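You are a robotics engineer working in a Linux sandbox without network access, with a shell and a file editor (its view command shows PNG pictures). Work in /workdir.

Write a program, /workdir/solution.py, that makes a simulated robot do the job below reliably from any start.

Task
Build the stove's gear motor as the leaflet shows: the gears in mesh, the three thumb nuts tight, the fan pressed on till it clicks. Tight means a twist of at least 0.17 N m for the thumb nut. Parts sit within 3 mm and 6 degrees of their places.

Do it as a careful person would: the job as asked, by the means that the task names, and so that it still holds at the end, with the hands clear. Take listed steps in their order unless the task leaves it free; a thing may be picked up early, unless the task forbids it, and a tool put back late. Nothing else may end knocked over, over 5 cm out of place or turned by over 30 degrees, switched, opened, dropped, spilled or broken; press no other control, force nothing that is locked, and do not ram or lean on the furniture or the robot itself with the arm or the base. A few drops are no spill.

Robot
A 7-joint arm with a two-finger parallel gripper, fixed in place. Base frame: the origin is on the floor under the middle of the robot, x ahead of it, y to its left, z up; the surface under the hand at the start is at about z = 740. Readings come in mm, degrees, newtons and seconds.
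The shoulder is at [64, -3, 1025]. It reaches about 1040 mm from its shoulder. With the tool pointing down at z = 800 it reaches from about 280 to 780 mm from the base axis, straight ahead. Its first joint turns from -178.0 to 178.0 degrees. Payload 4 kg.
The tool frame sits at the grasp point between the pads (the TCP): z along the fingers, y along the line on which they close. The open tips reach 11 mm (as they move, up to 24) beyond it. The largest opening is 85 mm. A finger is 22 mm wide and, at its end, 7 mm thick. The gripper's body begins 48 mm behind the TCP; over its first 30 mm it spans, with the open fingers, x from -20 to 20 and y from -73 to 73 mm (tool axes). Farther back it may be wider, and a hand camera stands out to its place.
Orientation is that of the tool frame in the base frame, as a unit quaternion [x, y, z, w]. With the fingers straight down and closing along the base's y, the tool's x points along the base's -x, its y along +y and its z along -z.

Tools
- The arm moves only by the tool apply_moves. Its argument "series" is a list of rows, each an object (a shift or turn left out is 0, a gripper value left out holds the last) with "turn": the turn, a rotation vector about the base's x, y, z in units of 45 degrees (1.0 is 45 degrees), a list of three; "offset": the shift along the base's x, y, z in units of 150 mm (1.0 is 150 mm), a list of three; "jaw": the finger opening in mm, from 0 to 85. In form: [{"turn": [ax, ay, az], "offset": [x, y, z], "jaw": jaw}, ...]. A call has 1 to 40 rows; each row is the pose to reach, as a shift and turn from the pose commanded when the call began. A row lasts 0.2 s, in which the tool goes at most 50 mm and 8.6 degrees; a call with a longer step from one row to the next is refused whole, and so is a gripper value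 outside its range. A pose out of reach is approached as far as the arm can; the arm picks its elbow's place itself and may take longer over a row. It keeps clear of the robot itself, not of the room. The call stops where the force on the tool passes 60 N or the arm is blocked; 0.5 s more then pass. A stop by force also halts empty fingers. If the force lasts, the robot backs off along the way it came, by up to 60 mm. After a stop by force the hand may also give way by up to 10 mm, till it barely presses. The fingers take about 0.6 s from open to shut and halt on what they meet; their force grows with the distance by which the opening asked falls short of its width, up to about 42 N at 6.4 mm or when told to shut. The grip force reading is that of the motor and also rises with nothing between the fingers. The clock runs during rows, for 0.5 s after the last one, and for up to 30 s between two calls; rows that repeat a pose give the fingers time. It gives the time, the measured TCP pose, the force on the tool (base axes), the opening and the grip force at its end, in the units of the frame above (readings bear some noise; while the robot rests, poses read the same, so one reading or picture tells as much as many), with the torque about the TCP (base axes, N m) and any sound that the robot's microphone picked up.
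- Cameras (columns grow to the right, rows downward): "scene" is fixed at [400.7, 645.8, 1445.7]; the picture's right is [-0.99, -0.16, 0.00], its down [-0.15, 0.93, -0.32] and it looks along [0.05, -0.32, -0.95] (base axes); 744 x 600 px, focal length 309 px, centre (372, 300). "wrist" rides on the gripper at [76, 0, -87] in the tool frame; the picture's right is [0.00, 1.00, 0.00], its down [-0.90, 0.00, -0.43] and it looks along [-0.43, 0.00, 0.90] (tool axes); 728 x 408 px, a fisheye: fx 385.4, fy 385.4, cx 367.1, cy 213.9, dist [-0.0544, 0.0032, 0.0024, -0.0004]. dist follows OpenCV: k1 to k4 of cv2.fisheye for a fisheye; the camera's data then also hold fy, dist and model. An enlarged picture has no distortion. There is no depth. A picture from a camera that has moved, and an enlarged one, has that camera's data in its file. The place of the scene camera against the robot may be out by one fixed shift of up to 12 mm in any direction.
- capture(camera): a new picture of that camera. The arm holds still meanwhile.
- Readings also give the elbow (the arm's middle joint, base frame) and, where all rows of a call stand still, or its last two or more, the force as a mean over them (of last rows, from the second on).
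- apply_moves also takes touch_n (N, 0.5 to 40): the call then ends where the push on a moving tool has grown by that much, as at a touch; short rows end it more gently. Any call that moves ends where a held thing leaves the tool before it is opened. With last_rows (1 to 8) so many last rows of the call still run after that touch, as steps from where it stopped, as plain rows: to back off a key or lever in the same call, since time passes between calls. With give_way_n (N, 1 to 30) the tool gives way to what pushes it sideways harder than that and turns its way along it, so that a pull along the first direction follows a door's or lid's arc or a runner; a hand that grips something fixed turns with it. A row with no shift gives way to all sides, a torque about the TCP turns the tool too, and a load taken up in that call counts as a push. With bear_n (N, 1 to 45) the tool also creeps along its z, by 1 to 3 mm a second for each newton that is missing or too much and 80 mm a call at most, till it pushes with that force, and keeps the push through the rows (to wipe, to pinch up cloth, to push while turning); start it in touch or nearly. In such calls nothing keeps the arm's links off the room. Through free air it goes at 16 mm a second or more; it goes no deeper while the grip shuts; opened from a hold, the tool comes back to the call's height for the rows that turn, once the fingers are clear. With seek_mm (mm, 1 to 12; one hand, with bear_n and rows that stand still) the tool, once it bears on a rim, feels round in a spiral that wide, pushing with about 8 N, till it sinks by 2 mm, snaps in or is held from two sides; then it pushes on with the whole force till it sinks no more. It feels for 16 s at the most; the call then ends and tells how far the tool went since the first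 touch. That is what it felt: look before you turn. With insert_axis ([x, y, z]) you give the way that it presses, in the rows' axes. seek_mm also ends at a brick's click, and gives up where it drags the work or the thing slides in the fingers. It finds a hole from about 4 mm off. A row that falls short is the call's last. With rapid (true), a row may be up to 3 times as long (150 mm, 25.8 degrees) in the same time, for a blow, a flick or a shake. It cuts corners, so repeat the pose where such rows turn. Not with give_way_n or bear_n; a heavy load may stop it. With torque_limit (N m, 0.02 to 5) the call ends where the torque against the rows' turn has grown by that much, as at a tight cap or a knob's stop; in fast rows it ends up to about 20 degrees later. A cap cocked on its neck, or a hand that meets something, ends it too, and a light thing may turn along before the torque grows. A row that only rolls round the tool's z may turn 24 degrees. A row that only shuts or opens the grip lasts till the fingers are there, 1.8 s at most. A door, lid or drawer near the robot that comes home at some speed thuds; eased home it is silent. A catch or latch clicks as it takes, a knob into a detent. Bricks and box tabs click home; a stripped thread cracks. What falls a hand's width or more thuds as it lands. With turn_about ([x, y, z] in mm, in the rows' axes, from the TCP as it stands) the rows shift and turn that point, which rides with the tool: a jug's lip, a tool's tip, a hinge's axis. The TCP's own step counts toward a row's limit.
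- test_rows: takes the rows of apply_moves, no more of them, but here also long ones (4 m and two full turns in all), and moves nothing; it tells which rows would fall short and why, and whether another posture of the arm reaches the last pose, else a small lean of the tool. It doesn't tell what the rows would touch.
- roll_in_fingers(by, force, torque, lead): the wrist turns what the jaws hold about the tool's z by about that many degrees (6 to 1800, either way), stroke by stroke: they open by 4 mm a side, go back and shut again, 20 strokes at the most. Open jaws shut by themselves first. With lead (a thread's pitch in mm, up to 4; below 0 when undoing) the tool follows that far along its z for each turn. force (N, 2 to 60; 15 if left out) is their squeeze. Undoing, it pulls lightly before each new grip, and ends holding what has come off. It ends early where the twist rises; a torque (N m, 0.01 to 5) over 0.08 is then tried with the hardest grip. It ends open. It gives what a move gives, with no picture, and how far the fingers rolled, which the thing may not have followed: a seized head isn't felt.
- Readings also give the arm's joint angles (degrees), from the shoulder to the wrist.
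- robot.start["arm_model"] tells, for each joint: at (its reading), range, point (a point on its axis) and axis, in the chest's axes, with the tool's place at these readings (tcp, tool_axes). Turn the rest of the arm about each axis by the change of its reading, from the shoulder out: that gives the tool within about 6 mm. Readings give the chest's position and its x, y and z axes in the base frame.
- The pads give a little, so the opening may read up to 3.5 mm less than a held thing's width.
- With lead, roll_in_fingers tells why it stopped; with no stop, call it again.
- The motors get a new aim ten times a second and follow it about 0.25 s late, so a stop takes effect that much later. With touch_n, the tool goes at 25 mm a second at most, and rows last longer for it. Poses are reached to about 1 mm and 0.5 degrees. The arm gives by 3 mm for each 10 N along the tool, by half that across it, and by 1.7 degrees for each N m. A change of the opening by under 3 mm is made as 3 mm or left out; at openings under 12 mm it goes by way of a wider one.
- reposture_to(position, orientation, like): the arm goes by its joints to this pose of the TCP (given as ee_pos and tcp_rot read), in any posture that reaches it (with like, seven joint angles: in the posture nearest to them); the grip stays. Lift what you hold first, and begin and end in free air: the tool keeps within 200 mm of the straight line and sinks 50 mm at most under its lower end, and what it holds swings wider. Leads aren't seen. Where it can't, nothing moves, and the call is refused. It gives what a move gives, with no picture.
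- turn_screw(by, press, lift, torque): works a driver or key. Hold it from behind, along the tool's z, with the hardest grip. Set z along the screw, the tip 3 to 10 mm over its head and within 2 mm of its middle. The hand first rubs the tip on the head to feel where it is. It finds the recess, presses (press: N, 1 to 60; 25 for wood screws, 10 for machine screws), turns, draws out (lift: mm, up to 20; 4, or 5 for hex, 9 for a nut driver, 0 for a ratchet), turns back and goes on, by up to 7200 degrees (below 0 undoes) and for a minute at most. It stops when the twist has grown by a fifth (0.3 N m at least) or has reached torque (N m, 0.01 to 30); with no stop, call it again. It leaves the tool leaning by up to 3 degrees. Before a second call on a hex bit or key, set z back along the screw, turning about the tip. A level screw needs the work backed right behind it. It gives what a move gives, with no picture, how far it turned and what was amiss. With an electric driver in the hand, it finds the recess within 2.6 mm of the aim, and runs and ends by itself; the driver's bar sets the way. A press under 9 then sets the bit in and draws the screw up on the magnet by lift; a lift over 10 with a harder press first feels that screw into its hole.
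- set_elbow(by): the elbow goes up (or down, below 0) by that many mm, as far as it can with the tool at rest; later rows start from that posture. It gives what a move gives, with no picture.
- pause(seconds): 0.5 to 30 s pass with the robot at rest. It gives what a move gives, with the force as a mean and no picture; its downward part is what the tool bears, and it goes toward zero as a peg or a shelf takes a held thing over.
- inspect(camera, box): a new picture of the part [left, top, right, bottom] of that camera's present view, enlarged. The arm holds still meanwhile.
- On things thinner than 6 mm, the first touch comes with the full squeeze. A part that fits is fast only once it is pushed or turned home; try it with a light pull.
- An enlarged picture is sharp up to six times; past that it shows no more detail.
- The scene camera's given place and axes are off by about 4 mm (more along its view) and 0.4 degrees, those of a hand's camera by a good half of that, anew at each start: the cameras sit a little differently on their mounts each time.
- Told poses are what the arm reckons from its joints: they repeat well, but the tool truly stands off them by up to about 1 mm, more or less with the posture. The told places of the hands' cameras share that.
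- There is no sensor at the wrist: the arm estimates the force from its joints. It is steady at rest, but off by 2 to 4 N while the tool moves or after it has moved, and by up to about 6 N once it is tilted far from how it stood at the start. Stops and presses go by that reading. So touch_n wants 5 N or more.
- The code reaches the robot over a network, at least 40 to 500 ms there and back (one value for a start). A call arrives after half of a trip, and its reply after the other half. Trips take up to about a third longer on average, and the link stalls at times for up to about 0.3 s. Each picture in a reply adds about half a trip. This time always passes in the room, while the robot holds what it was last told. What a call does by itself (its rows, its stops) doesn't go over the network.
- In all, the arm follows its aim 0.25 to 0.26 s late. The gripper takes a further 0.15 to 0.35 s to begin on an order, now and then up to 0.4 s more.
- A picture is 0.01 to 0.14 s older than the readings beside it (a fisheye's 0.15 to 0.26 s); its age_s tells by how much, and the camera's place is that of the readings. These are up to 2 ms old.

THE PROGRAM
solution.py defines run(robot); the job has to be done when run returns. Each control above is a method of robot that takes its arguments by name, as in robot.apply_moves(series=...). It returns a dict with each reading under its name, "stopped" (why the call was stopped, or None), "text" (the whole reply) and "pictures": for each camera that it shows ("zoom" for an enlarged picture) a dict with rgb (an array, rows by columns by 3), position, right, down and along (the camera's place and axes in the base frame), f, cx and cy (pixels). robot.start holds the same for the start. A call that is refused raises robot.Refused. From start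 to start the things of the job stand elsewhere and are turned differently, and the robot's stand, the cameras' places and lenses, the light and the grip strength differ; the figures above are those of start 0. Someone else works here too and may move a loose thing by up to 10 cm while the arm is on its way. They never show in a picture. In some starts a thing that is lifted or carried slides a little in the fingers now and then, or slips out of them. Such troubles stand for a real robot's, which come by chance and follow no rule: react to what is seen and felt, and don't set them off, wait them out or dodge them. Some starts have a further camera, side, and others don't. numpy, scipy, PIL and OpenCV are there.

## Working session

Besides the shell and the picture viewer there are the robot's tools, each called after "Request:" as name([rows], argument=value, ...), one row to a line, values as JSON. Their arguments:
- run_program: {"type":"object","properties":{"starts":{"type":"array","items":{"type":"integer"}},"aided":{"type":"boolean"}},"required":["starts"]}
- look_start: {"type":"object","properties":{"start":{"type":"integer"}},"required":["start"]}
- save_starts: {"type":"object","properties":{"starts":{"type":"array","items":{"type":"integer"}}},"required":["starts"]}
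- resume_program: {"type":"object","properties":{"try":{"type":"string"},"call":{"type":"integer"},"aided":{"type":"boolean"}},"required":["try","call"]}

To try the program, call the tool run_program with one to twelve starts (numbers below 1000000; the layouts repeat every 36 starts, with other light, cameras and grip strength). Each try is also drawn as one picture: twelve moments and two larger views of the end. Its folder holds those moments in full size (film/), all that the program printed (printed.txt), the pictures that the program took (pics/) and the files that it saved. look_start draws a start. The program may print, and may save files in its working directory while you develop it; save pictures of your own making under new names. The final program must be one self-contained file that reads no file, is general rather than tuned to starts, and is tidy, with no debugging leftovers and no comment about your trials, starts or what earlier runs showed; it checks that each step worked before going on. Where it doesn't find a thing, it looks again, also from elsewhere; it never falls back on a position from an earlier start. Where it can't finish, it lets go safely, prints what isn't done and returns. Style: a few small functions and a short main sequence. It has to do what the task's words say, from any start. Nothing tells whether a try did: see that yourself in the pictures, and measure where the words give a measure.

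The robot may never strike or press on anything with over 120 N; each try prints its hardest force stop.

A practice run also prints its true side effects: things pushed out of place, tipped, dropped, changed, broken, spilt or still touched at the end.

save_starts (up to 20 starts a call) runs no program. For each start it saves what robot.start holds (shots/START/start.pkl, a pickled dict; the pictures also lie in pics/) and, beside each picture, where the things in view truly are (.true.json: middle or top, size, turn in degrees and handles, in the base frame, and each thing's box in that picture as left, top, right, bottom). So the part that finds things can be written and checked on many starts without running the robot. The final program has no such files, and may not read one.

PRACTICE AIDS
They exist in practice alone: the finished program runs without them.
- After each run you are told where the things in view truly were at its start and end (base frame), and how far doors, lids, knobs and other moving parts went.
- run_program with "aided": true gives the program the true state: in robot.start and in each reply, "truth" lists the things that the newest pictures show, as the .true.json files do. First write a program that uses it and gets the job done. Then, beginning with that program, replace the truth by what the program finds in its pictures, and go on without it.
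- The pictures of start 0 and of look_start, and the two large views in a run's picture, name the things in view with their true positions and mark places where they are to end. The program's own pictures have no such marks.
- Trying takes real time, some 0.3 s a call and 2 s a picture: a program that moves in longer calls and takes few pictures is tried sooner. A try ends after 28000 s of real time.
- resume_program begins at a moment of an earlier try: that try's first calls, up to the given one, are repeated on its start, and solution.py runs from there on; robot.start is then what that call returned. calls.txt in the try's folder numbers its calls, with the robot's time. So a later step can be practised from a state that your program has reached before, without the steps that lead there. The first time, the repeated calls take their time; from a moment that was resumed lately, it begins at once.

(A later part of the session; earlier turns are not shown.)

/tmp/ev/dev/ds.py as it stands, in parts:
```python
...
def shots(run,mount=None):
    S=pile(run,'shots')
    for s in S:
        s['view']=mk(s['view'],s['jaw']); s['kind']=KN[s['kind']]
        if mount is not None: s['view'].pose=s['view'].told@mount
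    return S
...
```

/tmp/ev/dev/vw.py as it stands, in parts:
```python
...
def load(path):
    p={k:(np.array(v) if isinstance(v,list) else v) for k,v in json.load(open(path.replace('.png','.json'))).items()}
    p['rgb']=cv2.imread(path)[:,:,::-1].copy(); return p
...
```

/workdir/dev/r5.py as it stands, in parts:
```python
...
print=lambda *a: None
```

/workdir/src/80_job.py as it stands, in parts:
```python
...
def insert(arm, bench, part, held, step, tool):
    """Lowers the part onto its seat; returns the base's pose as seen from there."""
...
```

```bash
cd /workdir; cat src/60_arm.py; cat dev/r3.py dev/r5.py dev/build.sh
```

```text
# ---------------------------------------------------------------- the arm

SHOULDER, UPPER_ARM, FOREARM, HAND = np.array([60.0, 0, 1025]), 420.8, 314.4, 309.5
REACH = 730
TOOL_DOWN = turn(X * 180)
CAMERA = shift(75.7, 0, -87) @ turn(Y * -25.5) @ turn(Z * 90)


def finger_tip(jaw):
    return np.sqrt(57 ** 2 - (jaw / 2 - 5.2) ** 2) - 32.4


def fingers(jaw):
    """Blocks round the two fingers at that opening, in the tool frame."""
    y, tip = jaw / 2, finger_tip(jaw)
    one = np.array([(-11, 11, y, y + 8, tip - 8, tip), (-11, 11, y, y + 13, tip - 40, tip - 8),
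                    (-17, 17, y, y + 32, tip - 58, tip - 40), (-20, 20, y, 42 + y * 0.8, -118, tip - 56), (-20, 20, 0, y, -118, -48)])
    return np.vstack([one, one[:, [0, 1, 3, 2, 4, 5]] * (1, 1, -1, -1, 1, 1)])


@functools.lru_cache
def gripper(*jaws):
    """The hand, with its fingers at each of these openings, in the tool frame."""
    fittings = [(-61, -35, -19, 19, -148, -102), (30, 103, -22, 22, -143, -90), (30, 84, -46, 46, -211, -173)]
    return Shape(blocks=np.vstack([*map(fingers, jaws), fittings]), rods=[(0, 0, 46, -350, -118)], pitch=6)


def posture(pose):
    """The joint angles, elbow up, that reach a pose with ease, or None."""
    z = pose[:3, 2]
    wrist = pose[:3, 3] - HAND * z - SHOULDER
    span = np.linalg.norm(wrist)
    if not 275 < span < REACH + 0.1 or np.hypot(*wrist[:2]) < 170:
        return None
    azimuth = bearing(wrist)
    bend = np.arccos((span ** 2 - UPPER_ARM ** 2 - FOREARM ** 2) / (2 * UPPER_ARM * FOREARM))
    lean = angle(wrist, Z) - np.degrees(np.arctan2(FOREARM * np.sin(bend), UPPER_ARM + FOREARM * np.cos(bend)))
    forearm = heading(azimuth, 90 - lean - np.degrees(bend))
    hinge = unit(np.cross(forearm, z))
    joints = np.array([azimuth, lean, 0, np.degrees(bend), angle_about(heading(azimuth + 90), hinge, -forearm),
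                       angle(forearm, z), angle_about(hinge, -pose[:3, 1], -z)])
    return joints if 14 < joints[5] < 112 and abs(joints[4]) < 100 and abs(joints[6]) < 160 else None


def to_swept(pose, roll):
    """A pose as the wrist's bearing, radius and height, the tool's lean and its twist (the one nearest to roll)."""
    wrist = pose[:3, 3] - HAND * pose[:3, 2] - SHOULDER
    local = turn(-Z * bearing(wrist)) @ pose
    lean = swing(-Z, local[:3, 2])
    twist = bearing((inverse(lean) @ local)[:3, 0])
    return np.array([bearing(wrist), np.hypot(*wrist[:2]), wrist[2], *turn_between(np.eye(4), lean)[:2],
                     roll + (twist - roll + 180) % 360 - 180])


def from_swept(s):
    radius = min(s[1], np.sqrt(REACH ** 2 - s[2] ** 2))
    pose = turn(Z * s[0]) @ turn((s[3], s[4], 0)) @ turn(Z * s[5]) @ TOOL_DOWN
    return moved(pose, SHOULDER + heading(s[0]) * radius + Z * s[2] + HAND * pose[:3, 2])


def between(a, b, share):
    pose = turn(turn_between(a, b) * share) @ a
    pose[:3, 3] = a[:3, 3] + share * (b[:3, 3] - a[:3, 3])
    return pose


def paced(path, mm, degrees):
    """Poses along the path, at most so far apart, that ease in and out."""
    cost = [max(np.linalg.norm(b[:3, 3] - a[:3, 3]) / mm, np.linalg.norm(turn_between(a, b)) / degrees) + 1e-6
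            for a, b in zip(path, path[1:])]
    marks = np.r_[0, np.cumsum(cost)]
    steps = np.r_[0.3, 0.7, np.ones(int(max(0, np.ceil(marks[-1] - 2)))), 0.7, 0.3] if marks[-1] > 0.5 else np.ones(1)
    places = np.interp(np.cumsum(steps) / steps.sum() * marks[-1], marks, np.arange(len(path)))
    return [between(path[i], path[i + 1], p - i) for p in places for i in [min(int(p), len(path) - 2)]]


class Arm:
    """The robot's controls in terms of poses, with the latest readings."""

    def __init__(self, robot):
        self.robot, self.reply, self.heard = robot, robot.start, []
        self.lens, self.mount = robot.start["pictures"]["wrist"], np.eye(4)

    @property
    def pose(self):
        return frame(Rotation.from_quat(self.reply["tcp_rot"]).as_matrix(), self.reply["ee_pos"])

    @property
    def jaw(self):
        return self.reply["grip_width"]

    @property
    def holds(self):
        return self.jaw > 3 and self.reply["grasp_force"] > 15

    def call(self, control, **arguments):
        try:
            self.reply = getattr(self.robot, control)(**arguments)
        except self.robot.Refused as refusal:
            raise Trouble(f"{control} was refused: {refusal}") from None
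        self.heard += [sound for sound in ("snap", "click") if sound in self.reply["text"]]
        return self.reply

    def rows(self, poses, jaw=None, **options):
        """Goes through the poses, one to a row. Tells why it stopped early, if it did."""
        for first in range(0, len(poses), 40):
            now = self.pose
            series = [{"offset": ((pose[:3, 3] - now[:3, 3]) / 150).tolist(), "turn": (turn_between(now, pose) / 45).tolist(),
                       **({} if jaw is None else {"jaw": float(np.clip(jaw, 0, 85))})} for pose in poses[first:first + 40]]
            if self.call("apply_moves", series=series, **options)["stopped"]:
                if "left the tool" in self.reply["stopped"]:
                    raise Trouble("a part slipped from the fingers")
                return self.reply["stopped"]
        return None

    def go(self, *path, mm=40, degrees=7.5, rest=3, **options):
        return self.rows(paced([self.pose, *path], mm, degrees) + [path[-1]] * rest, **options)

    def grip(self, jaw):
        self.rows([self.pose] * 4, jaw=jaw)

    def trim(self, goal, within=0.35):
        """Takes up the play in the joints."""
        for _ in range(4):
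            if np.linalg.norm(goal[:3, 3] - self.pose[:3, 3]) < within:
                break
            self.rows([goal] * 3)

    def travel(self, goal, lift_needed, jaw=None, mm=40):
        """Up, round the shoulder and down to the goal; lift_needed(pose) tells how much too low a pose is."""
        joints = posture(goal)
        if joints is None:
            raise Trouble("a pose is out of reach")
        start, end = to_swept(self.pose, self.reply["joint angles"][6]), to_swept(goal, joints[6])
        swept = np.linspace(start, end, 3 + int((abs(end - start) / (2, 20, 20, 6, 6, 12)).max()))
        for _ in range(2):
            lifts = [lift_needed(from_swept(s)) for s in swept]
            swept[:, 2] += ndimage.uniform_filter1d(ndimage.maximum_filter1d(lifts, 7), 3, output=float)
        up, down = ([from_swept(s) for s in np.linspace(*ends, 5)] for ends in ((start, swept[0]), (swept[-1], end)))
        over = [from_swept(s) for s in swept]
        stopped = (self.rows(paced(up, mm / 2, 7.5)) or self.rows(paced(over, mm, 7.5) + over[-1:] * 2, jaw)
                   or self.rows(paced(down, mm / 2, 7.5) + [goal] * 3, touch_n=16))
        if stopped or np.linalg.norm(self.pose[:3, 3] - goal[:3, 3]) > 8:
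            log('   short by', self.pose[:3, 3] - goal[:3, 3], turn_between(self.pose, goal), 'joints', self.reply['joint angles'], 'planned', joints, 'F', self.reply['wrist_force'], tail(self))  #dev
            raise Trouble(f"the arm did not get there ({stopped})")

    def picture(self, point, half):
        """An enlarged hand-camera picture of what lies within half (mm) of the point."""
        local = carry(inverse(self.pose @ CAMERA), point)
        slant = np.radians(angle(local, Z))
        centre = (self.lens["cx"], self.lens["cy"]) + self.lens["f"] * slant * (1 + self.lens["dist"][0] * slant ** 2) * unit(local[:2])
        size = np.array(self.lens["rgb"].shape[1::-1])
        radius = min(self.lens["f"] * np.arctan(half / np.linalg.norm(local)), size[1] / 2)
        centre = centre.clip(radius, size - radius)
        box = [int(v) for v in (*(centre - radius), *(centre + radius))]
        zoom = self.robot.inspect(camera="wrist", box=box)["pictures"]["zoom"]
        view = View({**zoom, "position": (self.pose @ CAMERA)[:3, 3]}, self.mount, [(Shape(blocks=fingers(self.jaw), pitch=50), self.pose)])
        view.tool = self.pose  #dev
        return view


def viewpoints(point, direction, distance):
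    """Reachable tool poses from which the hand camera, that far away in that direction, has the point in clear view."""
    camera = moved(swing(Z, -direction), point + direction * distance)
    poses = (camera @ turn(Z * roll) @ turn(X * -9) @ inverse(CAMERA) for roll in range(0, 360, 10))
    return [pose for pose in poses if posture(pose) is not None]

import pickle, time, traceback, os
N={'flanged bush':BUSH,'output gear':OUTPUT,'brass gear':BRASS,'nylon gear':NYLON,'spacer sleeve':SLEEVE,'top plate':TOP,'motor rotor':ROTOR,'motor coil':COIL,'bearing bridge':BRIDGE,'thumb nut':NUT,'cooling fan':FAN}
KN={k.name:k for k in N.values()}
LOG=open('log.txt','w'); DATA={}; STATES=[]; ARM=[]; TRUTH={}; CALLS=[0]
class Pile:
    def __init__(s,n): s.f=open(n+'.pile','wb')
    def append(s,x): pickle.dump(x,s.f); s.f.flush()
SHOTS,AGAIN=Pile('shots'),Pile('again')
def log(*a):
    def f(v):
        if isinstance(v,(float,np.floating)): return f'{v:.2f}'
        if isinstance(v,(np.ndarray,list)): return '('+' '.join(f'{x:.1f}' if abs(x)>=1 else f'{x:.2f}' for x in np.ravel(v))+')'
        return str(v).replace('the force on the tool changed by as much as was asked','TOUCH').split('; the commanded')[0].replace('stopped in ','')
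    LOG.write(' '.join(map(f,a))+'\n'); LOG.flush()
def tail(arm): return ' | '.join(l for l in arm.reply['text'].split('\n') if l.split(':')[0] not in ('time','ee_pos','tcp_rot','wrist_force','ft_torque','grip_width','grasp_force','joint angles','elbow','chest position','chest axes','mean force','truth') and not l.startswith(('joints allow','stopped in')))
def where(arm, goal, tag):
    log(' ', tag, 'off', turn(Z * bearing(goal[:3, 0]))[:3, :3].T @ (arm.pose[:3, 3] - goal[:3, 3]), 'F', arm.reply['wrist_force'][2], 'jaw', arm.jaw, tail(arm))
def DEBUG(*a): pass
def plain(v):
    d=dict(v.__dict__); d['screens']=None; d['rgb']=cv2.imencode('.png',v.rgb)[1]; d['original']=None; return d
def state(arm,bench):
    return dict(mount=arm.mount,base=bench.base,front=bench.front,slant=bench.slant,fixtures=[p for _,p in bench.fixtures],loose=[(p.kind.name,p.pose) for p in bench.loose],fitted=[(p.kind.name,p.pose) for p in bench.fitted],time=arm.reply['time'],call=CALLS[0])
def note(tag,views):
    if tag=='cal': DATA['cal']=[plain(v) for v in views]
    else:
        if 'survey' not in DATA: DATA['survey']=[plain(v) for v in views]; DATA['base']=ARM[1].base; pickle.dump(DATA,open('data.pkl','wb')); DATA.update(cal=None,survey=None)
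        else: AGAIN.append(dict(views=[plain(v) for v in views],state=state(*ARM),truth=TRUTH.get('now')))
def shot(tag,view,arm,bench,**k):
    SHOTS.append(dict(tag=tag,view=plain(view),jaw=arm.jaw,state=state(arm,bench),truth=TRUTH.get('now'),**k))
def truly(part):
    c=[t for t in (TRUTH.get('now') or [])+(TRUTH.get('all') or []) if N.get(t['name']) is part.kind]
    if not c: return ''
    t=min(c,key=lambda t:np.linalg.norm(part.middle-t['centre'])); d=part.middle-t['centre']
    return f"[err {d[0]:.0f} {d[1]:.0f} {d[2]:.0f} t{t['tilt']}]"
def begin_step(arm,bench,step):
    arm.rows([arm.pose]); STATES.append(state(arm,bench)); pickle.dump(STATES,open('states.pkl','wb')); log('== step',STEPS.index(step),step.kind.name,'t',arm.reply['time'],'call',CALLS[0])
class Spy:
    def __init__(s,robot): s.r=robot
    def __getattr__(s,n):
        a=getattr(s.r,n)
        if n in('start','Refused'): return a
        def call(**k):
            r=a(**k); CALLS[0]+=1
            if n=='inspect' and r.get('truth'): TRUTH['now']=r['truth']; TRUTH['all']=r['truth']+[t for t in TRUTH.get('all',[])][:60]
            if n!='inspect' and r['stopped'] and not any(w in r['stopped'] for w in ('as was asked','left the tool','twist')): log('  STOP call',CALLS[0],n,r['stopped'],'F',r['wrist_force'],'at',r['ee_pos'],'jaw',r['grip_width'],[f.name+':'+str(f.lineno) for f in traceback.extract_stack()[-6:-2]].__str__())
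            if 'heard' in r['text'] and n!='inspect': log('  HEARD',[l for l in r['text'].split('\n') if 'heard' in l][0])
            return r
        return call
RESUME=None
real_run=run
def resumed(robot):
    robot.start['pictures']={'wrist':pickle.load(open('/workdir/shots/0/start.pkl','rb'))['pictures']['wrist']}
    arm=Arm(robot); S=pickle.load(open(f'/workdir/runs/{RESUME}/states.pkl','rb')); s=min(S,key=lambda s:abs(s['time']-arm.reply['time']))
    arm.mount=s['mount']; b=Bench(s['base']); b.fixtures=list(zip((PEG_BOARD,PARTS_BOARD,LEAFLET),s['fixtures'])); b.front=s['front']; b.slant=s['slant']; CALLS[0]=s['call']
    b.loose=[Part(KN[n],p) for n,p in s['loose']]; b.fitted=[Part(KN[n],p) for n,p in s['fitted']]; ARM[:]=arm,b; DATA['survey']=None
    for step in STEPS[len(b.fitted):LAST]: assemble(arm,b,step)
LAST=15
def run(robot):
    DATA['truth']=robot.start.get('truth')
    try: (resumed if RESUME else real_run)(Spy(robot))
    except Exception as e:
        log('Error',traceback.format_exc()[-500:].replace('; the commanded','')); print('FAILED',e)
    import resource; log('END cpu',time.process_time(),'MB',resource.getrusage(0).ru_maxrss//1024)

# bridge righting practice: right it, knock it over, again
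def assemble(arm,bench,step):
    rng=np.random.default_rng()
    for n in range(9):
        part=next((p for p in bench.loose if p.kind is BRIDGE),None)
        if part is None: look_for(arm,bench,BRIDGE,bench.base[:3,3]); continue
        if tilt(part.pose)<10:
            for sgn in rng.permutation([1,-1]):
                c=part.middle; way=part.pose[:3,0]*sgn; tool=frame((turn(Z*bearing(c-SHOULDER))@TOOL_DOWN)[:3,:3],c-way*30+Z*(8+24))
                if clearance(BRIDGE.shape,moved(part.pose,way*32+Z*3),bench.things(part))>1 and clearance(gripper(0),tool,bench.things())>1: break
            arm.travel(moved(tool,Z*40),bench.lift_needed((arm.jaw,0)),0); arm.go(tool,mm=6,touch_n=9); arm.go(moved(tool,way*24),mm=3,touch_n=9); arm.go(moved(arm.pose,Z*40),mm=10)
            log('KNOCK'); look_again(arm,bench,part); part=next((p for p in bench.loose if p.kind is BRIDGE),None)
        z=(10.5,11)[n%2]; HOLDS[BRIDGE][1]=((0,44,z),[0,180],18,(4,2)); grips.cache_clear()
        if part and tilt(part.pose)>10: bench.tried.clear(); attempt(arm,bench,part)
    raise Trouble('end of practice')
def clear_site(*a): pass
print=lambda *a: None
cat src/[1-9]*.py $1 > solution.py; python -c "import ast;ast.parse(open('solution.py').read())"
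```

```bash
cd /workdir; cat src/40_view.py src/50_spot.py
```

```text
# ---------------------------------------------------------------- pictures and edge fitting

@functools.lru_cache(20)
def blurred(view, level):
    return cv2.GaussianBlur(np.sqrt((view.rgb + np.float32(8)) / 263), (0, 0), 0.8 * 2 ** (level / 2))


class View:
    """An undistorted picture, the place of its camera and the things (shape, pose) known to be in the way."""

    def __init__(self, picture, mount=np.eye(4), screens=()):
        axes = np.column_stack([picture[name] for name in ("right", "down", "along")])
        self.told = frame(Rotation.from_matrix(axes).as_matrix(), picture["position"])
        self.pose = self.told @ mount
        self.f, self.centre = picture["f"], np.array([picture["cx"], picture["cy"]]) - 0.5
        self.rgb, self.screens, self.original = np.ascontiguousarray(picture["rgb"]), list(screens), self

    @property
    def eye(self):
        return self.pose[:3, 3]

    @property
    def middle(self):
        """The direction in which the picture's middle lies."""
        return unit(self.pose[:3, :3] @ [*(np.array(self.rgb.shape[1::-1]) / 2 - self.centre), self.f])

    def behind(self, things):
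        """The same view with further things in the way."""
        view = copy.copy(self)
        view.screens = self.screens + list(things)
        return view

    def project(self, points):
        local = (points - self.eye) @ self.pose[:3, :3]
        return self.centre + self.f * local[..., :2] / np.maximum(local[..., 2:], 1)

    def scale(self, point):
        """Pixels to the millimetre at that point."""
        return self.f / max((point - self.eye) @ self.pose[:3, 2], 1)

    def shows(self, points, margin=3):
        uv = self.project(points)
        seen = ((uv > margin) & (uv < np.array(self.rgb.shape[1::-1]) - margin)).all(-1)
        for shape, pose in self.screens:
            back = inverse(pose)
            seen[seen] = ~shape.hides(carry(back, points[seen]), carry(back, self.eye), 0.3)
        return seen

    def tones(self, blur):
        return blurred(self.original, max(0, round(2 * np.log2(blur / 0.8))))

    def outline(self, shape, pose, every=1):
        """The shape's edge points that show (in its own frame), their pixels and their normals."""
        points, tangents = shape.edges(carry(inverse(pose), self.eye), every)
        seen = self.shows(carry(pose, points))
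        points, tangents = points[seen], tangents[seen]
        uv = self.project(carry(pose, points))
        along = unit(self.project(carry(pose, points + 0.1 * tangents)) - uv)
        return points, uv, along[:, ::-1] * (1, -1)

    def snap(self, uv, normals, reach):
        """How far along each normal (pixels, within reach) the picture's edge lies, and how clear it is (0 to 1)."""
        if not len(uv):
            return np.zeros(0), np.zeros(0)
        step, ticks = max(0.5, reach / 8), np.arange(-10, 11)
        span = max(step, 1.0)
        grid = (uv[:, None, None] + normals[:, None, None] * (ticks * step)[:, None, None]
                + (normals[:, ::-1] * (1, -1))[:, None, None] * np.array([-1.5, 0, 1.5])[:, None] * span)
        taps = cv2.remap(self.tones(0.8 * span), grid.reshape(len(uv), -1, 2).astype(np.float32), None,
                         cv2.INTER_LINEAR, borderMode=cv2.BORDER_REPLICATE)
        profile = taps.reshape(len(uv), len(ticks), 3, 3).mean(2)
        slope = np.linalg.norm(profile[:, 2:] - profile[:, :-2], axis=2) * span / step
        before, peak, after = slope[:, :-2], slope[:, 1:-1], slope[:, 2:]
        clear = peak ** 2 / (peak ** 2 + 0.05 ** 2) * ((peak >= before) & (peak > after))
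        best = (clear * peak ** 0.25 * np.exp(-0.5 * (ticks[2:-2] * step / (0.7 * reach)) ** 2)).argmax(1)
        before, peak, after, clear = (a[np.arange(len(uv)), best] for a in (before, peak, after, clear))
        between = 0.5 * (after - before) / np.maximum(2 * peak - before - after, 1e-6)
        return (ticks[2:-2][best] + between.clip(-0.5, 0.5)) * step, clear


def adjust(pairs, place, spread, reaches, x=None):
    """The parameters x that lay each (view, shape) of pairs, at the poses place(x), on its picture's edges.

    spread tells how far each parameter may be from zero; reaches, how far (mm) to look for edges in each round.
    """
    spread = np.asarray(spread, float)
    x = np.zeros(len(spread)) if x is None else x
    for reach in reaches:
        found = []
        for (view, shape), pose in zip(pairs, place(x)):
            points, uv, normals = view.outline(shape, pose, 1 if reach < 1.5 else 2)
            scale = view.scale(pose[:3, 3])
            off, clear = view.snap(uv, normals, max(reach * scale, 1.5))
            found.append((view, points, normals / scale, ((uv * normals).sum(1) + off) / scale, clear))

        def misses(x):
            return np.concatenate([(view.project(carry(pose, points)) * normals).sum(1) - aim
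                                   for (view, points, normals, aim, _), pose in zip(found, place(x))])

        miss, clear = misses(x), np.concatenate([f[4] for f in found])
        slopes = np.column_stack([(misses(x + d) - miss) / 0.01 for d in 0.01 * np.eye(len(x))])
        change = np.zeros(len(x))
        for width in (0.6 * reach, 0.35 * reach, 0.25 * reach):
            weight = clear / (1 + ((miss + slopes @ change) / width) ** 2) ** 2 / (0.4 + 0.5 * reach) ** 2
            change = -np.linalg.solve(slopes.T * weight @ slopes + np.diag(spread ** -2.0),
                                      slopes.T * weight @ miss + x / spread ** 2)
        x = x + change
    return x


def narrowing(reach):
    return np.geomspace(reach, 0.5, 2 + int(3 * np.log(2 * reach)))


def borne_out(view, shape, pose):
    """How surely (0 to 1) the picture has an edge at each of the shape's edge points, and at those that run the worst way."""
    _, uv, normals = view.outline(shape, pose)
    slack = max(0.45 * view.scale(pose[:3, 3]), 1.0)
    off, clear = view.snap(uv, normals, 2.5 * slack)
    marks = clear * np.exp(-0.5 * (off / slack) ** 4)
    return marks, linalg.eigvalsh(normals.T * marks @ normals, normals.T @ normals + np.eye(2))[0]


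class Fit:
    """The pose, shifted and turned along the axes of the frame about, at which the shape fits the pictures best.

    share is the part of its edges that they bear out, crosswise that of those running the worst way;
    weight grows with the share and with the number of edges.
    Each picture may be off by a little; with lead, the first is taken as it is.
    """

    def __init__(self, views, shape, pose, about, spread, reaches=(3, 2, 1.5, 1, 0.7, 0.5), lead=False):
        if not views:
            raise Trouble("there is no picture to go by")
        plays = [1e-3] + [1.0] * (len(views) - 1) if lead or len(views) == 1 else [0.5] * len(views)

        def place(x):
            self.pose = nudged(about, x) @ inverse(about) @ pose
            return [moved(self.pose, view.pose[:3, :2] @ off) for view, off in zip(views, x[6:].reshape(-1, 2))]

        x = adjust([(view, shape) for view in views], place, [*spread, *np.repeat(plays, 2)], reaches)
        marks, worst = zip(*(borne_out(view, shape, seen) for view, seen in zip(views, place(x))))
        self.shares, self.crosswise, marks = [m.sum() / (len(m) + 5) for m in marks], np.mean(worst), np.concatenate(marks)
        self.share = marks.sum() / (len(marks) + 10)
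        self.weight = (self.share - 0.25) * np.sqrt(len(marks) / len(views))


def tinted(rgb, tint):
    return tint(*np.moveaxis(rgb.astype(np.float32), -1, 0)).astype(np.float32)


def facing(view, point, mm, half):
    """The view as a camera would have it that looks straight at the point, with mm to the pixel, 2 * half across."""
    rot = (swing(view.pose[:3, 2], point - view.eye) @ view.pose)[:3, :3]
    f = np.linalg.norm(point - view.eye) / mm
    source = np.array([[view.f, 0, view.centre[0]], [0, view.f, view.centre[1]], [0, 0, 1]])
    warp = source @ view.pose[:3, :3].T @ rot @ np.linalg.inv([[f, 0, half], [0, f, half], [0, 0, 1]])
    smooth = cv2.GaussianBlur(view.rgb, (0, 0), max(0.3, 0.4 * mm * view.scale(point)))
    rgb = cv2.warpPerspective(smooth, warp, (2 * half, 2 * half), flags=cv2.INTER_LINEAR | cv2.WARP_INVERSE_MAP,
                              borderMode=cv2.BORDER_REPLICATE)
    return View(dict(right=rot[:, 0], down=rot[:, 1], along=rot[:, 2], position=view.eye, f=f,
                     cx=half + 0.5, cy=half + 0.5, rgb=rgb))


def edge_layers(view):
    """How clear an edge there is in each of eight directions, at half the picture's size."""
    dx, dy = (cv2.Sobel(view.tones(0.8), -1, *order) / 4 for order in ((1, 0), (0, 1)))
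    cross, odd = 2 * (dx * dy).sum(2), (dx * dx - dy * dy).sum(2)
    power, direction = np.hypot(cross, odd), np.arctan2(cross, odd)
    clear = power / (power + 0.06 ** 2)
    layers = np.array([cv2.GaussianBlur(cv2.dilate(clear * np.cos(direction - k * np.pi / 4).clip(0) ** 2, np.ones((3, 3))),
                                        (0, 0), 1.3)[::2, ::2] for k in range(8)], np.float32)
    return layers - 0.6 * layers.mean(0)


def search(views, kind, around, radius, attitudes):
    """The likeliest rough poses, upright and not, of a thing of that kind in one of the attitudes.

    Its middle is within radius of the point, and its foot from 16 mm under it to 10 mm over it.
    """
    cell = kind.size / 36
    slide, margin = int((radius + 25) / cell), 24
    across = np.arange(-radius, radius + 0.1, cell)
    heights = around[2] + np.arange(-16, 14 + kind.size / 2, 1.5 * cell)
    spots = np.stack(np.meshgrid(heights, around[0] + across, around[1] + across, indexing="ij"), -1)[..., [1, 2, 0]]
    patches = []
    for view in views:
        patch = facing(view, around, cell / 2, 2 * (slide + margin))
        layers = np.concatenate([edge_layers(patch), tinted(patch.rgb, kind.tint)[None, ::2, ::2]])
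        cells = np.rint((patch.project(spots) - patch.centre) / 2 + slide).astype(int).clip(0, 2 * slide - 1)
        patches.append((patch, sliding_window_view(layers, (2 * slide, 2 * slide), (1, 2)), cells[..., 1] * 2 * slide + cells[..., 0]))
    found = []
    for attitude in attitudes:
        middle = around - Z * (6 + carry(attitude, kind.shape.hull - kind.middle)[:, 2].min())
        pose = shift(*middle) @ attitude @ shift(*-kind.middle)
        levels = np.flatnonzero(abs(heights - middle[2] - 3) < 13 + cell)
        total = np.zeros((len(levels), len(across), len(across)), np.float32)
        for patch, windows, cells in patches:
            _, uv, normals = patch.outline(kind.sketch, pose)
            bins = np.rint(np.arctan2(normals[:, 1], normals[:, 0]) * 8 / np.pi).astype(int) % 8
            edge, flesh = (np.rint((pixels - patch.project(middle)) / 2 + margin).astype(int).clip(0, 2 * margin).T
                           for pixels in (uv, patch.project(carry(pose, kind.flesh))))
            score = windows[bins, edge[1], edge[0]].sum(0) / (len(uv) + 5) + 0.4 * windows[8, flesh[1], flesh[0]].mean(0)
            total += score.ravel()[cells[levels]]
        level, i, j = np.unravel_index(total.argmax(), total.shape)
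        found.append((total.max(), moved(pose, spots[levels[level], i, j] - middle)))
    found.sort(key=lambda one: -one[0])
    best = {True: [], False: []}
    for score, pose in found:
        group = best[tilt(pose) < 20]
        if score > 0.75 * found[0][0] and len(group) < 2 and all(kind.apart(pose, other) > 3.5 * cell for other in group):
            group.append(pose)
    return best[True] + best[False]

# ---------------------------------------------------------------- finding things

SURE = 0.58  # the share of a part's edges that the pictures bear out where there is no doubt of it


def lattice(xs, ys, step):
    return np.stack(np.meshgrid(np.arange(*xs, step), np.arange(*ys, step), [0.0], indexing="ij"), -1)[:, :, 0]


def laid_flat(view, image, grid):
    """The image's values at the grid's points; NaN where they don't show."""
    values = cv2.remap(image, view.project(grid).astype(np.float32), None, cv2.INTER_LINEAR)
    return np.where(view.shows(grid.reshape(-1, 3)).reshape(values.shape), values, np.nan)


def best_match(grid, plans, stamps, yaws):
    """The pose at which each stamp's points cover most of its plan, and the product of the shares."""
    axes = np.array([grid[1, 0] - grid[0, 0], grid[0, 1] - grid[0, 0]])
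    best = 0, None
    for yaw in yaws:
        score = 1
        for plan, stamp in zip(plans, stamps):
            cells = np.rint(carry(turn(Z * yaw), stamp.reshape(-1, 3)) @ axes.T / (axes[0] @ axes[0])).astype(int)
            kernel = np.zeros([2 * abs(cells).max() + 1] * 2, np.float32)
            np.add.at(kernel, tuple(cells.T + len(kernel) // 2), 1 / len(cells))
            score = score * cv2.filter2D(np.nan_to_num(plan), -1, kernel, borderType=cv2.BORDER_CONSTANT)
        if score.max() > best[0]:
            best = score.max(), shift(*grid.reshape(-1, 3)[score.argmax()]) @ turn(Z * yaw)
    return best


def spot_base(view):
    """How well the picture shows a green plate in a wooden frame, and roughly where, with the robot at its -y."""
    grid, block = lattice((-400, 1000), (-1000, 1000), 4) + Z * PLATE, lattice((-114, 115), (-70, 71), 4)
    inner = (abs(block) < (92, 54, 1)).all(2)
    smooth = cv2.GaussianBlur(view.rgb, (0, 0), 0.8)
    plans = [laid_flat(view, tinted(smooth, tint), grid) for tint in (green, wooden)]
    score, middle = best_match(grid, plans, [block[inner], block[~inner]], range(0, 180, 4))
    if middle is None:
        return 0, None
    return score, middle @ turn(Z * 180 * (carry(inverse(middle), SHOULDER)[1] > 0)) @ shift(-BASE_MIDDLE, 0, 0)


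def base_as_seen(view, rough, yaws=(0,)):
    """The base's pose in one picture, from a pose up to 12 mm off."""
    middle = rough @ shift(BASE_MIDDLE, 0, 0)
    starts = [middle @ shift(*off) @ turn(Z * yaw) @ inverse(middle) @ rough
              for off in lattice((-10, 11), (-10, 11), 5).reshape(-1, 3) for yaw in yaws]
    fits = (Fit([view], BASE, start, middle, (5, 5, 4, 0.02, 0.02, 2), narrowing(3.5)) for start in starts)
    return max(fits, key=lambda fit: fit.share).pose


def calibrate(views, rough):
    """The base's pose and the hand camera's true seat on its mount, from pictures taken all round the base."""
    def place(x):
        return [view.pose @ inverse(moved(nudged(view.told, x[6:12]), play)) @ nudged(base, x[:6])
                for view, play in zip(views, x[12:].reshape(-1, 3))]

    first = base_as_seen(views[0], rough, (-2, 2))
    base = shift(*first[:2, 3], PLATE) @ turn(Z * bearing(first[:3, 0]))
    plays = [(base - base_as_seen(view, base))[:3, 3] for view in views]
    spread = [8, 8, 0.1, 0.02, 0.02, 4, 2.5, 2.5, 2.5, 0.2, 0.2, 0.2] + [0.3] * (3 * len(views))
    x = adjust([(view, BASE) for view in views], place, spread, (1.5, 1.5, 1, 1, 0.7, 0.5, 0.5), np.r_[np.zeros(12), np.ravel(plays)])
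    mount = nudged(np.eye(4), x[6:12])
    for view in views:
        view.pose = view.told @ mount
    return nudged(base, x[:6]), mount


def clutter(views, grid, known=()):
    """How thick the edges lie at the grid's points in every picture, leaving out those of the known (shape, pose)."""
    plans = []
    for view in views:
        scale = view.scale(view.eye + view.middle * (view.eye[2] - TABLE) / -view.middle[2])
        power = sum((cv2.Sobel(view.tones(0.35 * scale), -1, *order) * 0.11 * max(scale, 2.3)) ** 2 for order in ((1, 0), (0, 1))).sum(2)
        told = np.zeros(power.shape, np.uint8)
        for shape, pose in known:
            rims = carry(pose, shape.hull)
            for u, v in view.project(rims[view.shows(rims)]).astype(int):
                cv2.circle(told, (u, v), int(3.5 * scale), 1, -1)
        plans.append(laid_flat(view, cv2.GaussianBlur(power / (power + 0.16 ** 2) * (1 - told), (0, 0), 4 * scale), grid))
    return np.where(np.isfinite(plans).sum(0) > 1, np.fmin.reduce(plans), 0).astype(np.float32)


def find_fixtures(views, base):
    """The two boards and the leaflet as (shape, pose), and how far the table's edge is in front of the base."""
    grid = carry(base, lattice((-560, 640), (-330, 330), 2))
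    grid[..., 2] = BOARD
    busy = clutter(views, grid, [(BASE, base), (PLINTH, base)]).clip(0, 0.15) / 0.15
    yaws, found = bearing(base[:3, 0]) + np.arange(-30, 31, 2), []
    for board in (PEG_BOARD, PARTS_BOARD):
        _, pose = best_match(grid, [busy], [board.points[board.points[:, 2] == 0]], yaws)
        showing = [view for view in views if view.shows(carry(pose, board.points)).mean() > 0.2]
        found.append((board, Fit(showing, board, pose, pose, (5, 5, 0.01, 0.01, 0.01, 3), (5, 4, 3, 2, 1.5, 1)).pose))
    print_area, before = lattice((-200, 201), (0, 25), 4), lattice((-230, 231), (-24, -7), 4)
    beside = lattice((-250, 251), (0, 25), 4)
    _, foot = best_match(grid, [busy, 1 - busy], [print_area, np.vstack([before.reshape(-1, 3), *[beside[abs(beside[..., 0]) > 222]] * 5])], yaws)
    found.append((LEAFLET, foot @ shift(0, 0, TABLE - BOARD) @ LEAFLET_LEAN))
    return found, 330 - 2 * np.median(busy[:, :80], 0).argmax()


def tint_share(views, kind, pose):
    shares = []
    for view in views:
        points = carry(pose, kind.flesh)
        u, v = view.project(points[view.shows(points)]).astype(int).T
        shares.extend(tinted(view.rgb[v, u], kind.tint))
    return sum(shares) / (len(shares) + 1)


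def best_views(views, spot):
    showing = (view for view in views if view.shows(spot[None], 25)[0])
    return sorted(showing, key=lambda view: angle(spot - view.eye, view.middle))[:3]


def stood_up(kind, pose, level):
    """The pose set upright on that level, with its middle over the same spot."""
    upright = swing(pose[:3, 2], Z) @ pose
    return moved(upright, np.r_[(carry(pose, kind.middle) - carry(upright, kind.middle))[:2], level - upright[2, 3]])


def polished(views, kind, rough):
    """The best fit that a rough pose leads to; one that stands on a level surface is favoured."""
    reaches, fits = narrowing(kind.size / 16 + 2.2), []
    for pose in kind.phases(rough):
        middle = carry(pose, kind.middle)
        fits.append(Fit(views, kind.shape, pose, shift(*middle), (10, 10, 10, 15, 15, 15), reaches))
        for level in LEVELS:
            if tilt(pose) < 33 and abs(middle[2] - kind.middle[2] - level) < 4 + kind.size / 9:
                upright = stood_up(kind, pose, level)
                fits.append(Fit(views, kind.shape, upright, upright, (10, 10, 0.01, 0.01, 0.01, 15), reaches))
                fits[-1].weight *= 1.08
    return max(fits, key=lambda fit: fit.weight)


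def identify(bench, views, spot, thorough, radius=0):
    """The missing part that, at rest over the spot, accounts best for the pictures; or None."""
    views, parts = [view.behind(bench.parts()) for view in best_views(views, spot)], []
    patches = [facing(view, spot, 1, 33 + radius).rgb for view in views]
    for kind in dict.fromkeys(bench.missing()):
        if len(views) < 2 or max(tinted(patch, kind.tint).sum() for patch in patches) < 60:
            continue
        attitudes = kind.attitudes(180 if thorough or kind.period < 20 else 15 if kind is TOP else 30)
        for rough in search(views, kind, spot, max(kind.size / 2 + 8, radius), attitudes):
            fit = polished(views, kind, rough)
            if (fit.share > 0.47 and fit.crosswise > 0.3 and tint_share(views, kind, fit.pose) > 0.2
                    and bench.admits(kind, fit.pose)):
                parts.append(Part(kind, fit.pose, views, fit.share, fit.weight))
                parts[-1].fit = fit  #dev
    return max(parts, key=lambda part: part.weight, default=None)


def finds_on_table(bench, views, thorough):
    """What seems to lie at the places where the pictures have edges that nothing known accounts for."""
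    if not bench.missing():
        return
    grid = bench.grid()
    busy = cv2.GaussianBlur(clutter(views, grid, bench.things()), (0, 0), 3) * bench.before_leaflet(grid)
    for _ in range(45):
        if not bench.missing() or busy.max() < 0.035:
            break
        spot = grid.reshape(-1, 3)[busy.argmax()]
        busy[np.linalg.norm(grid - spot, axis=2) < 20] = 0
        part = identify(bench, views, spot, thorough)
        DEBUG(spot, part, thorough)  #dev
        if part:
            yield part
        if part and part.share > SURE:
            close = np.linalg.norm(grid - part.middle, axis=2) < part.kind.size / 2 + 30
            busy[close] *= part.kind.shape.distance(carry(inverse(part.pose), grid[close])) > 16


def finds_on_base(bench, views):
    spots = carry(bench.base, list(itertools.product((120, 37, -46), (-41, 41), range(-8, 100, 26))))
    return filter(None, (identify(bench, views, spot, True, 43) for spot in spots if bench.missing()))


def find_parts(bench, views):
    """Adds to the loose parts those of the missing ones that the pictures show: the clearest finds first."""
    rounds = [(finds_on_table(bench, views, False), SURE), (finds_on_table(bench, views, True), 0), (finds_on_base(bench, views), SURE)]
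    for finds, least_share in rounds[len(bench.missing()) < 3:]:
        unclear = []
        for part in finds:
            (bench.loose if part.share > (0.65 if tilt(part.pose) < 12 else 0.75) else unclear).append(part)
        for part in sorted(unclear, key=lambda part: -part.weight):
            if part.share > least_share and part.kind in bench.missing() and bench.admits(part.kind, part.pose):
                bench.loose.append(part)
```

```bash
cd /workdir; ls runs | tr '\n' ' '; for s in 10 28 46 64; do echo "--- $s"; cat runs/029_start$s/log.txt | grep -v "^ found\|^cal" | cut -c1-200 | head -40; done
```

```text
002_start1 004_start7 005_start7 006_start25 007_start11 008_start11 009_start24 010_start24 011_start0 011_start10 011_start13 011_start2 011_start21 011_start22 011_start27 011_start29 011_start31 011_start35 011_start4 011_start7 012_start24 012_start5 012_start8 013_start12 013_start3 013_start8 014_start23 014_start3 014_start5 015_start18 015_start5 015_start8 016_start18 017_start38 017_start40 017_start43 017_start45 017_start46 017_start61 017_start62 017_start65 018_start46 019_start40 020_start45 020_start46 020_start48 020_start49 020_start51 020_start55 020_start57 020_start63 020_start64 020_start65 020_start67 020_start71 021_start46 021_start49 021_start56 021_start57 021_start62 021_start64 021_start67 021_start68 022_start56 023_start56 024_start56 025_start56 026_start72 026_start73 026_start74 026_start78 026_start83 026_start85 026_start86 026_start87 027_start75 027_start77 027_start80 027_start84 027_start90 027_start95 027_start96 027_start97 028_start95 029_start10 029_start28 029_start46 029_start64 --- 10
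 doubt coil
 doubt fan
 doubt bridge
pick bridge grip (0.00 44.0 10.5) -75.00 share (0.84 0.75 0.81 0.82) moved 1.15 tilt 87.41 z 748.53
 set down (623.4 7.0 761.2) tilt 14.98 off -0.32 row 8: TOUCH
pick bridge grip (0.00 44.0 11.0) -75.00 share (0.85 0.75 0.83 0.86) moved 0.73 tilt 88.05 z 748.99
 set down (623.6 7.5 760.1) tilt 6.62 off -0.97 None
KNOCK
KNOCK
KNOCK
KNOCK
 gone nut 0.36 0.56
  HEARD heard: thud
KNOCK
STOPPED end of practice
END cpu 2370.44 MB 512
--- 28
 doubt coil
 doubt bridge
pick bridge grip (0.00 44.0 10.5) 67.50 share (0.84 0.81 0.88 0.82) moved 0.46 tilt 87.74 z 749.08
 set down (515.0 -95.3 772.7) tilt 14.22 off 0.07 row 8: TOUCH
 in the way fan
pick fan grip (0.00 0.00 15.0) 0.00 share (0.74 0.82 0.74) moved 0.49 tilt 0.00 z 752.00
 set down (455.4 -175.8 761.8) tilt 0.12 off -0.13 row 8: TOUCH
 in the way fan
pick fan grip (0.00 0.00 15.0) 0.00 share (0.77 0.81 0.76 0.79) moved 0.40 tilt 0.00 z 752.00
 set down (455.2 -175.9 761.8) tilt 0.11 off 0.07 None
 in the way fan
pick fan grip (0.00 0.00 15.0) 0.00 share (0.77 0.81 0.77 0.76) moved 0.12 tilt 0.00 z 752.00
 set down (455.3 -175.3 761.8) tilt 0.36 off 0.17 None
 in the way fan
pick fan grip (0.00 0.00 15.0) 0.00 share (0.76 0.80 0.78 0.73) moved 0.45 tilt 0.00 z 752.00
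 set down (456.6 -176.3 761.8) tilt 0.26 off -0.23 None
 in the way fan
pick fan grip (0.00 0.00 15.0) 0.00 share (0.77 0.80 0.80 0.72) moved 0.75 tilt 0.00 z 752.00
 set down (455.7 -175.8 762.0) tilt 0.36 off 0.07 None
 in the way fan
pick fan grip (0.00 0.00 15.0) 0.00 share (0.76 0.82 0.81 0.72) moved 0.31 tilt 0.00 z 752.00
 set down (455.4 -175.2 761.9) tilt 0.16 off 0.07 None
 in the way fan
pick fan grip (0.00 0.00 15.0) 0.00 share (0.77 0.82 0.77 0.81) moved 0.83 tilt 0.00 z 752.00
 set down (456.3 -175.4 762.0) tilt 0.16 off 0.17 None
 in the way fan
pick fan grip (0.00 0.00 15.0) 0.00 share (0.76 0.80 0.77 0.79) moved 0.60 tilt 0.00 z 752.00
 set down (455.6 -175.7 762.1) tilt 0.16 off -0.03 None
STOPPED end of practice
END cpu 508.62 MB 423
--- 46
 doubt coil
 doubt fan
 doubt bridge
pick bridge grip (0.00 44.0 10.5) -75.00 share (0.85 0.85 0.85 0.87) moved 1.02 tilt 87.45 z 748.88
 set down (623.6 7.2 761.2) tilt 15.20 off 0.28 None
pick bridge grip (0.00 44.0 11.0) -75.00 share (0.87 0.88 0.81 0.84) moved 0.37 tilt 87.88 z 748.91
 set down (623.4 6.9 761.5) tilt 6.81 off 0.99 None
pick bridge grip (0.00 44.0 10.5) -67.50 share (0.88 0.83 0.87 0.86) moved 0.89 tilt 88.01 z 749.11
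TROUBLE the fingers met something at the bridge jaw 25.60 at (575.4 4.4 786.5) t 421.40
pick bridge grip (0.00 44.0 11.0) -75.00 share (0.88 0.87 0.85 0.87) moved 0.46 tilt 88.42 z 749.17
 set down (622.8 6.4 763.9) tilt 7.39 off 3.79 row 6: TOUCH
pick bridge grip (0.00 44.0 10.5) -67.50 share (0.86 0.85 0.86 0.86) moved 1.00 tilt 87.75 z 749.06
TROUBLE the fingers met something at the bridge jaw 26.50 at (577.7 18.0 785.9) t 551.70
pick bridge grip (0.00 44.0 11.0) -75.00 share (0.88 0.87 0.85 0.86) moved 0.43 tilt 88.43 z 749.02
 set down (623.8 8.3 760.9) tilt 7.74 off 0.89 None
pick bridge grip (0.00 44.0 10.5) -67.50 share (0.89 0.87 0.83 0.85) moved 0.46 tilt 88.14 z 749.06
 set down (623.3 7.3 761.0) tilt 7.76 off 0.59 None
pick bridge grip (0.00 44.0 11.0) -75.00 share (0.90 0.88 0.85 0.84) moved 0.67 tilt 88.43 z 748.92
 set down (623.5 7.5 760.8) tilt 7.51 off 0.79 None
pick bridge grip (0.00 44.0 10.5) -67.50 share (0.88 0.88 0.85 0.87) moved 0.92 tilt 88.39 z 749.07
TROUBLE the fingers met something at the bridge jaw 25.60 at (575.7 3.6 785.4) t 840.10
STOPPED end of practice
END cpu 273.35 MB 393
--- 64
 doubt coil
 doubt bridge
pick bridge grip (0.00 44.0 10.5) -67.50 share (0.79 0.87 0.90 0.83) moved 0.68 tilt 88.04 z 749.37
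TROUBLE the bridge lies otherwise than it seemed jaw 26.90 at (370.3 -117.2 797.5) t 239.50
pick bridge grip (0.00 44.0 11.0) -75.00 share (0.82 0.87 0.83 0.84) moved 0.85 tilt 88.12 z 749.50
 set down (396.4 144.1 762.0) tilt 14.82 off 0.79 None
KNOCK
KNOCK
KNOCK
KNOCK
KNOCK
KNOCK
KNOCK
STOPPED end of practice
END cpu 290.75 MB 395
```

```bash
cd /workdir; cat dev/ds.py | head -60; python - <<'E'
import pickle
for s in (10,28,46,64):
    f=open(f'runs/029_start{s}/shots.pile','rb')
    import sys; sys.path.insert(0,'dev')
    try:
        d=pickle.load(f); print(s,d['tag'],d['kind'],d['state']['call'],d['state']['time'])
    except Exception as e: print(s,e)
E
sed -n '120,150p' runs/029_start46/calls.txt | cut -c1-150
```

```text
exec(open('dev/cal.py').read())
for f in sorted(glob.glob('src/[3-9]*.py')): exec(open(f).read())
import pickle,time
cv2.setNumThreads(1)
def log(*a): pass
def note(*a): pass
def truly(*a): pass
def DEBUG(*a): pass
def shot(*a,**k): pass
def mk(d,jaw=85):
    v=View.__new__(View); v.__dict__.update(d); v.rgb=cv2.imdecode(d['rgb'],1); v.original=v; v.told=frame(v.told[:3,:3],(v.tool@CAMERA)[:3,3]); v.screens=[(Shape(blocks=fingers(jaw),pitch=50),v.tool)]; return v
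def dataset(run,fresh=False):
    D=pickle.load(open(f'runs/{run}/data.pkl','rb'))
    D['cal']=[mk(v) for v in D['cal']]; D['survey']=[mk(v) for v in D['survey']]
    if os.path.exists(f'runs/{run}/cal3.pkl') and not fresh: D['base'],D['mount']=pickle.load(open(f'runs/{run}/cal3.pkl','rb'))
    else:
        for v in D['cal']: v.pose=v.told
        D['base'],D['mount']=calibrate(D['cal'],spot_base(D['cal'][0])[1]); pickle.dump((D['base'],D['mount']),open(f'runs/{run}/cal3.pkl','wb'))
    for v in D['survey']+D['cal']: v.pose=v.told@D['mount']
    return D
def pile(run,n):
    if os.path.exists(f'runs/{run}/{n}.pkl'): return pickle.load(open(f'runs/{run}/{n}.pkl','rb'))
    f=open(f'runs/{run}/{n}.pile','rb'); out=[]
    while f.peek(1): out.append(pickle.load(f))
    return out
def shots(run,mount=None):
    S=pile(run,'shots')
    for s in S:
        s['view']=mk(s['view'],s['jaw']); s['kind']=KN[s['kind']]
        if mount is not None: s['view'].pose=s['view'].told@mount
    return S
def bench_of(s):
    b=Bench(s['base']); b.front=s.get('front',234); b.fixtures=list(zip((PEG_BOARD,PARTS_BOARD,LEAFLET),s['fixtures']))
    b.loose=[Part(KN[n],p) for n,p in s['loose']]; b.fitted=[Part(KN[n],p) for n,p in s['fitted']]; return b
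N={'flanged bush':BUSH,'output gear':OUTPUT,'brass gear':BRASS,'nylon gear':NYLON,'spacer sleeve':SLEEVE,'top plate':TOP,'motor rotor':ROTOR,'motor coil':COIL,'bearing bridge':BRIDGE,'thumb nut':NUT,'cooling fan':FAN}
KN={k.name:k for k in N.values()}
SETS=(0,2,4,7,10,13,21,22,27,29,31,35)
np.set_printoptions(precision=2,suppress=True,linewidth=200)
def survey_set(run):
    D=dataset(run); f=f'runs/{run}/fix3.pkl'
    if not os.path.exists(f):
        F,front=find_fixtures(D['survey'],D['base']); pickle.dump(([p for _,p in F],front),open(f,'wb'))
    P,front=pickle.load(open(f,'rb')); b=Bench(D['base']); b.front=front; b.fixtures=list(zip((PEG_BOARD,PARTS_BOARD,LEAFLET),P))
    D['parts']=[(N[t['name']],np.array(t['centre'],float),t['tilt']) for t in D['truth'] if t['name'] in N]
    return D,b
def right(k,pose,c,tilt):
    tl=angle(pose[:3,2],Z); tl=min(tl,180-tl) if k.flips else tl; tilt=min(tilt,180-tilt) if k.flips else tilt
    return np.linalg.norm(carry(pose,k.middle)-c)<5.5 and abs(tl-tilt)<7
ALL=[os.path.basename(os.path.dirname(f)) for f in sorted(glob.glob('runs/0[1-9][0-9]_*/data.pkl')) if not f.startswith('runs/010')]
10 pick bridge 125 259.8
28 pick bridge 113 231.4
46 pick bridge 125 268.5
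64 pick bridge 113 239.5
120 244.8 s apply_moves
121 245.0 s inspect
122 259.6 s apply_moves
123 264.1 s apply_moves
124 268.5 s apply_moves
125 268.6 s inspect
126 270.1 s apply_moves
127 273.0 s apply_moves
128 274.3 s apply_moves
129 275.6 s apply_moves
130 276.9 s apply_moves
131 278.2 s apply_moves
132 280.4 s apply_moves
133 282.3 s apply_moves
134 288.2 s apply_moves
135 291.2 s apply_moves
136 292.8 s apply_moves
137 295.1 s apply_moves
138 297.4 s apply_moves
139 299.9 s apply_moves
140 302.3 s apply_moves
141 307.0 s apply_moves
142 309.6 s apply_moves
143 309.8 s inspect
144 310.8 s apply_moves
145 314.0 s apply_moves
146 315.5 s apply_moves
147 315.7 s inspect
148 316.8 s apply_moves
149 319.8 s apply_moves
150 321.4 s apply_moves
```

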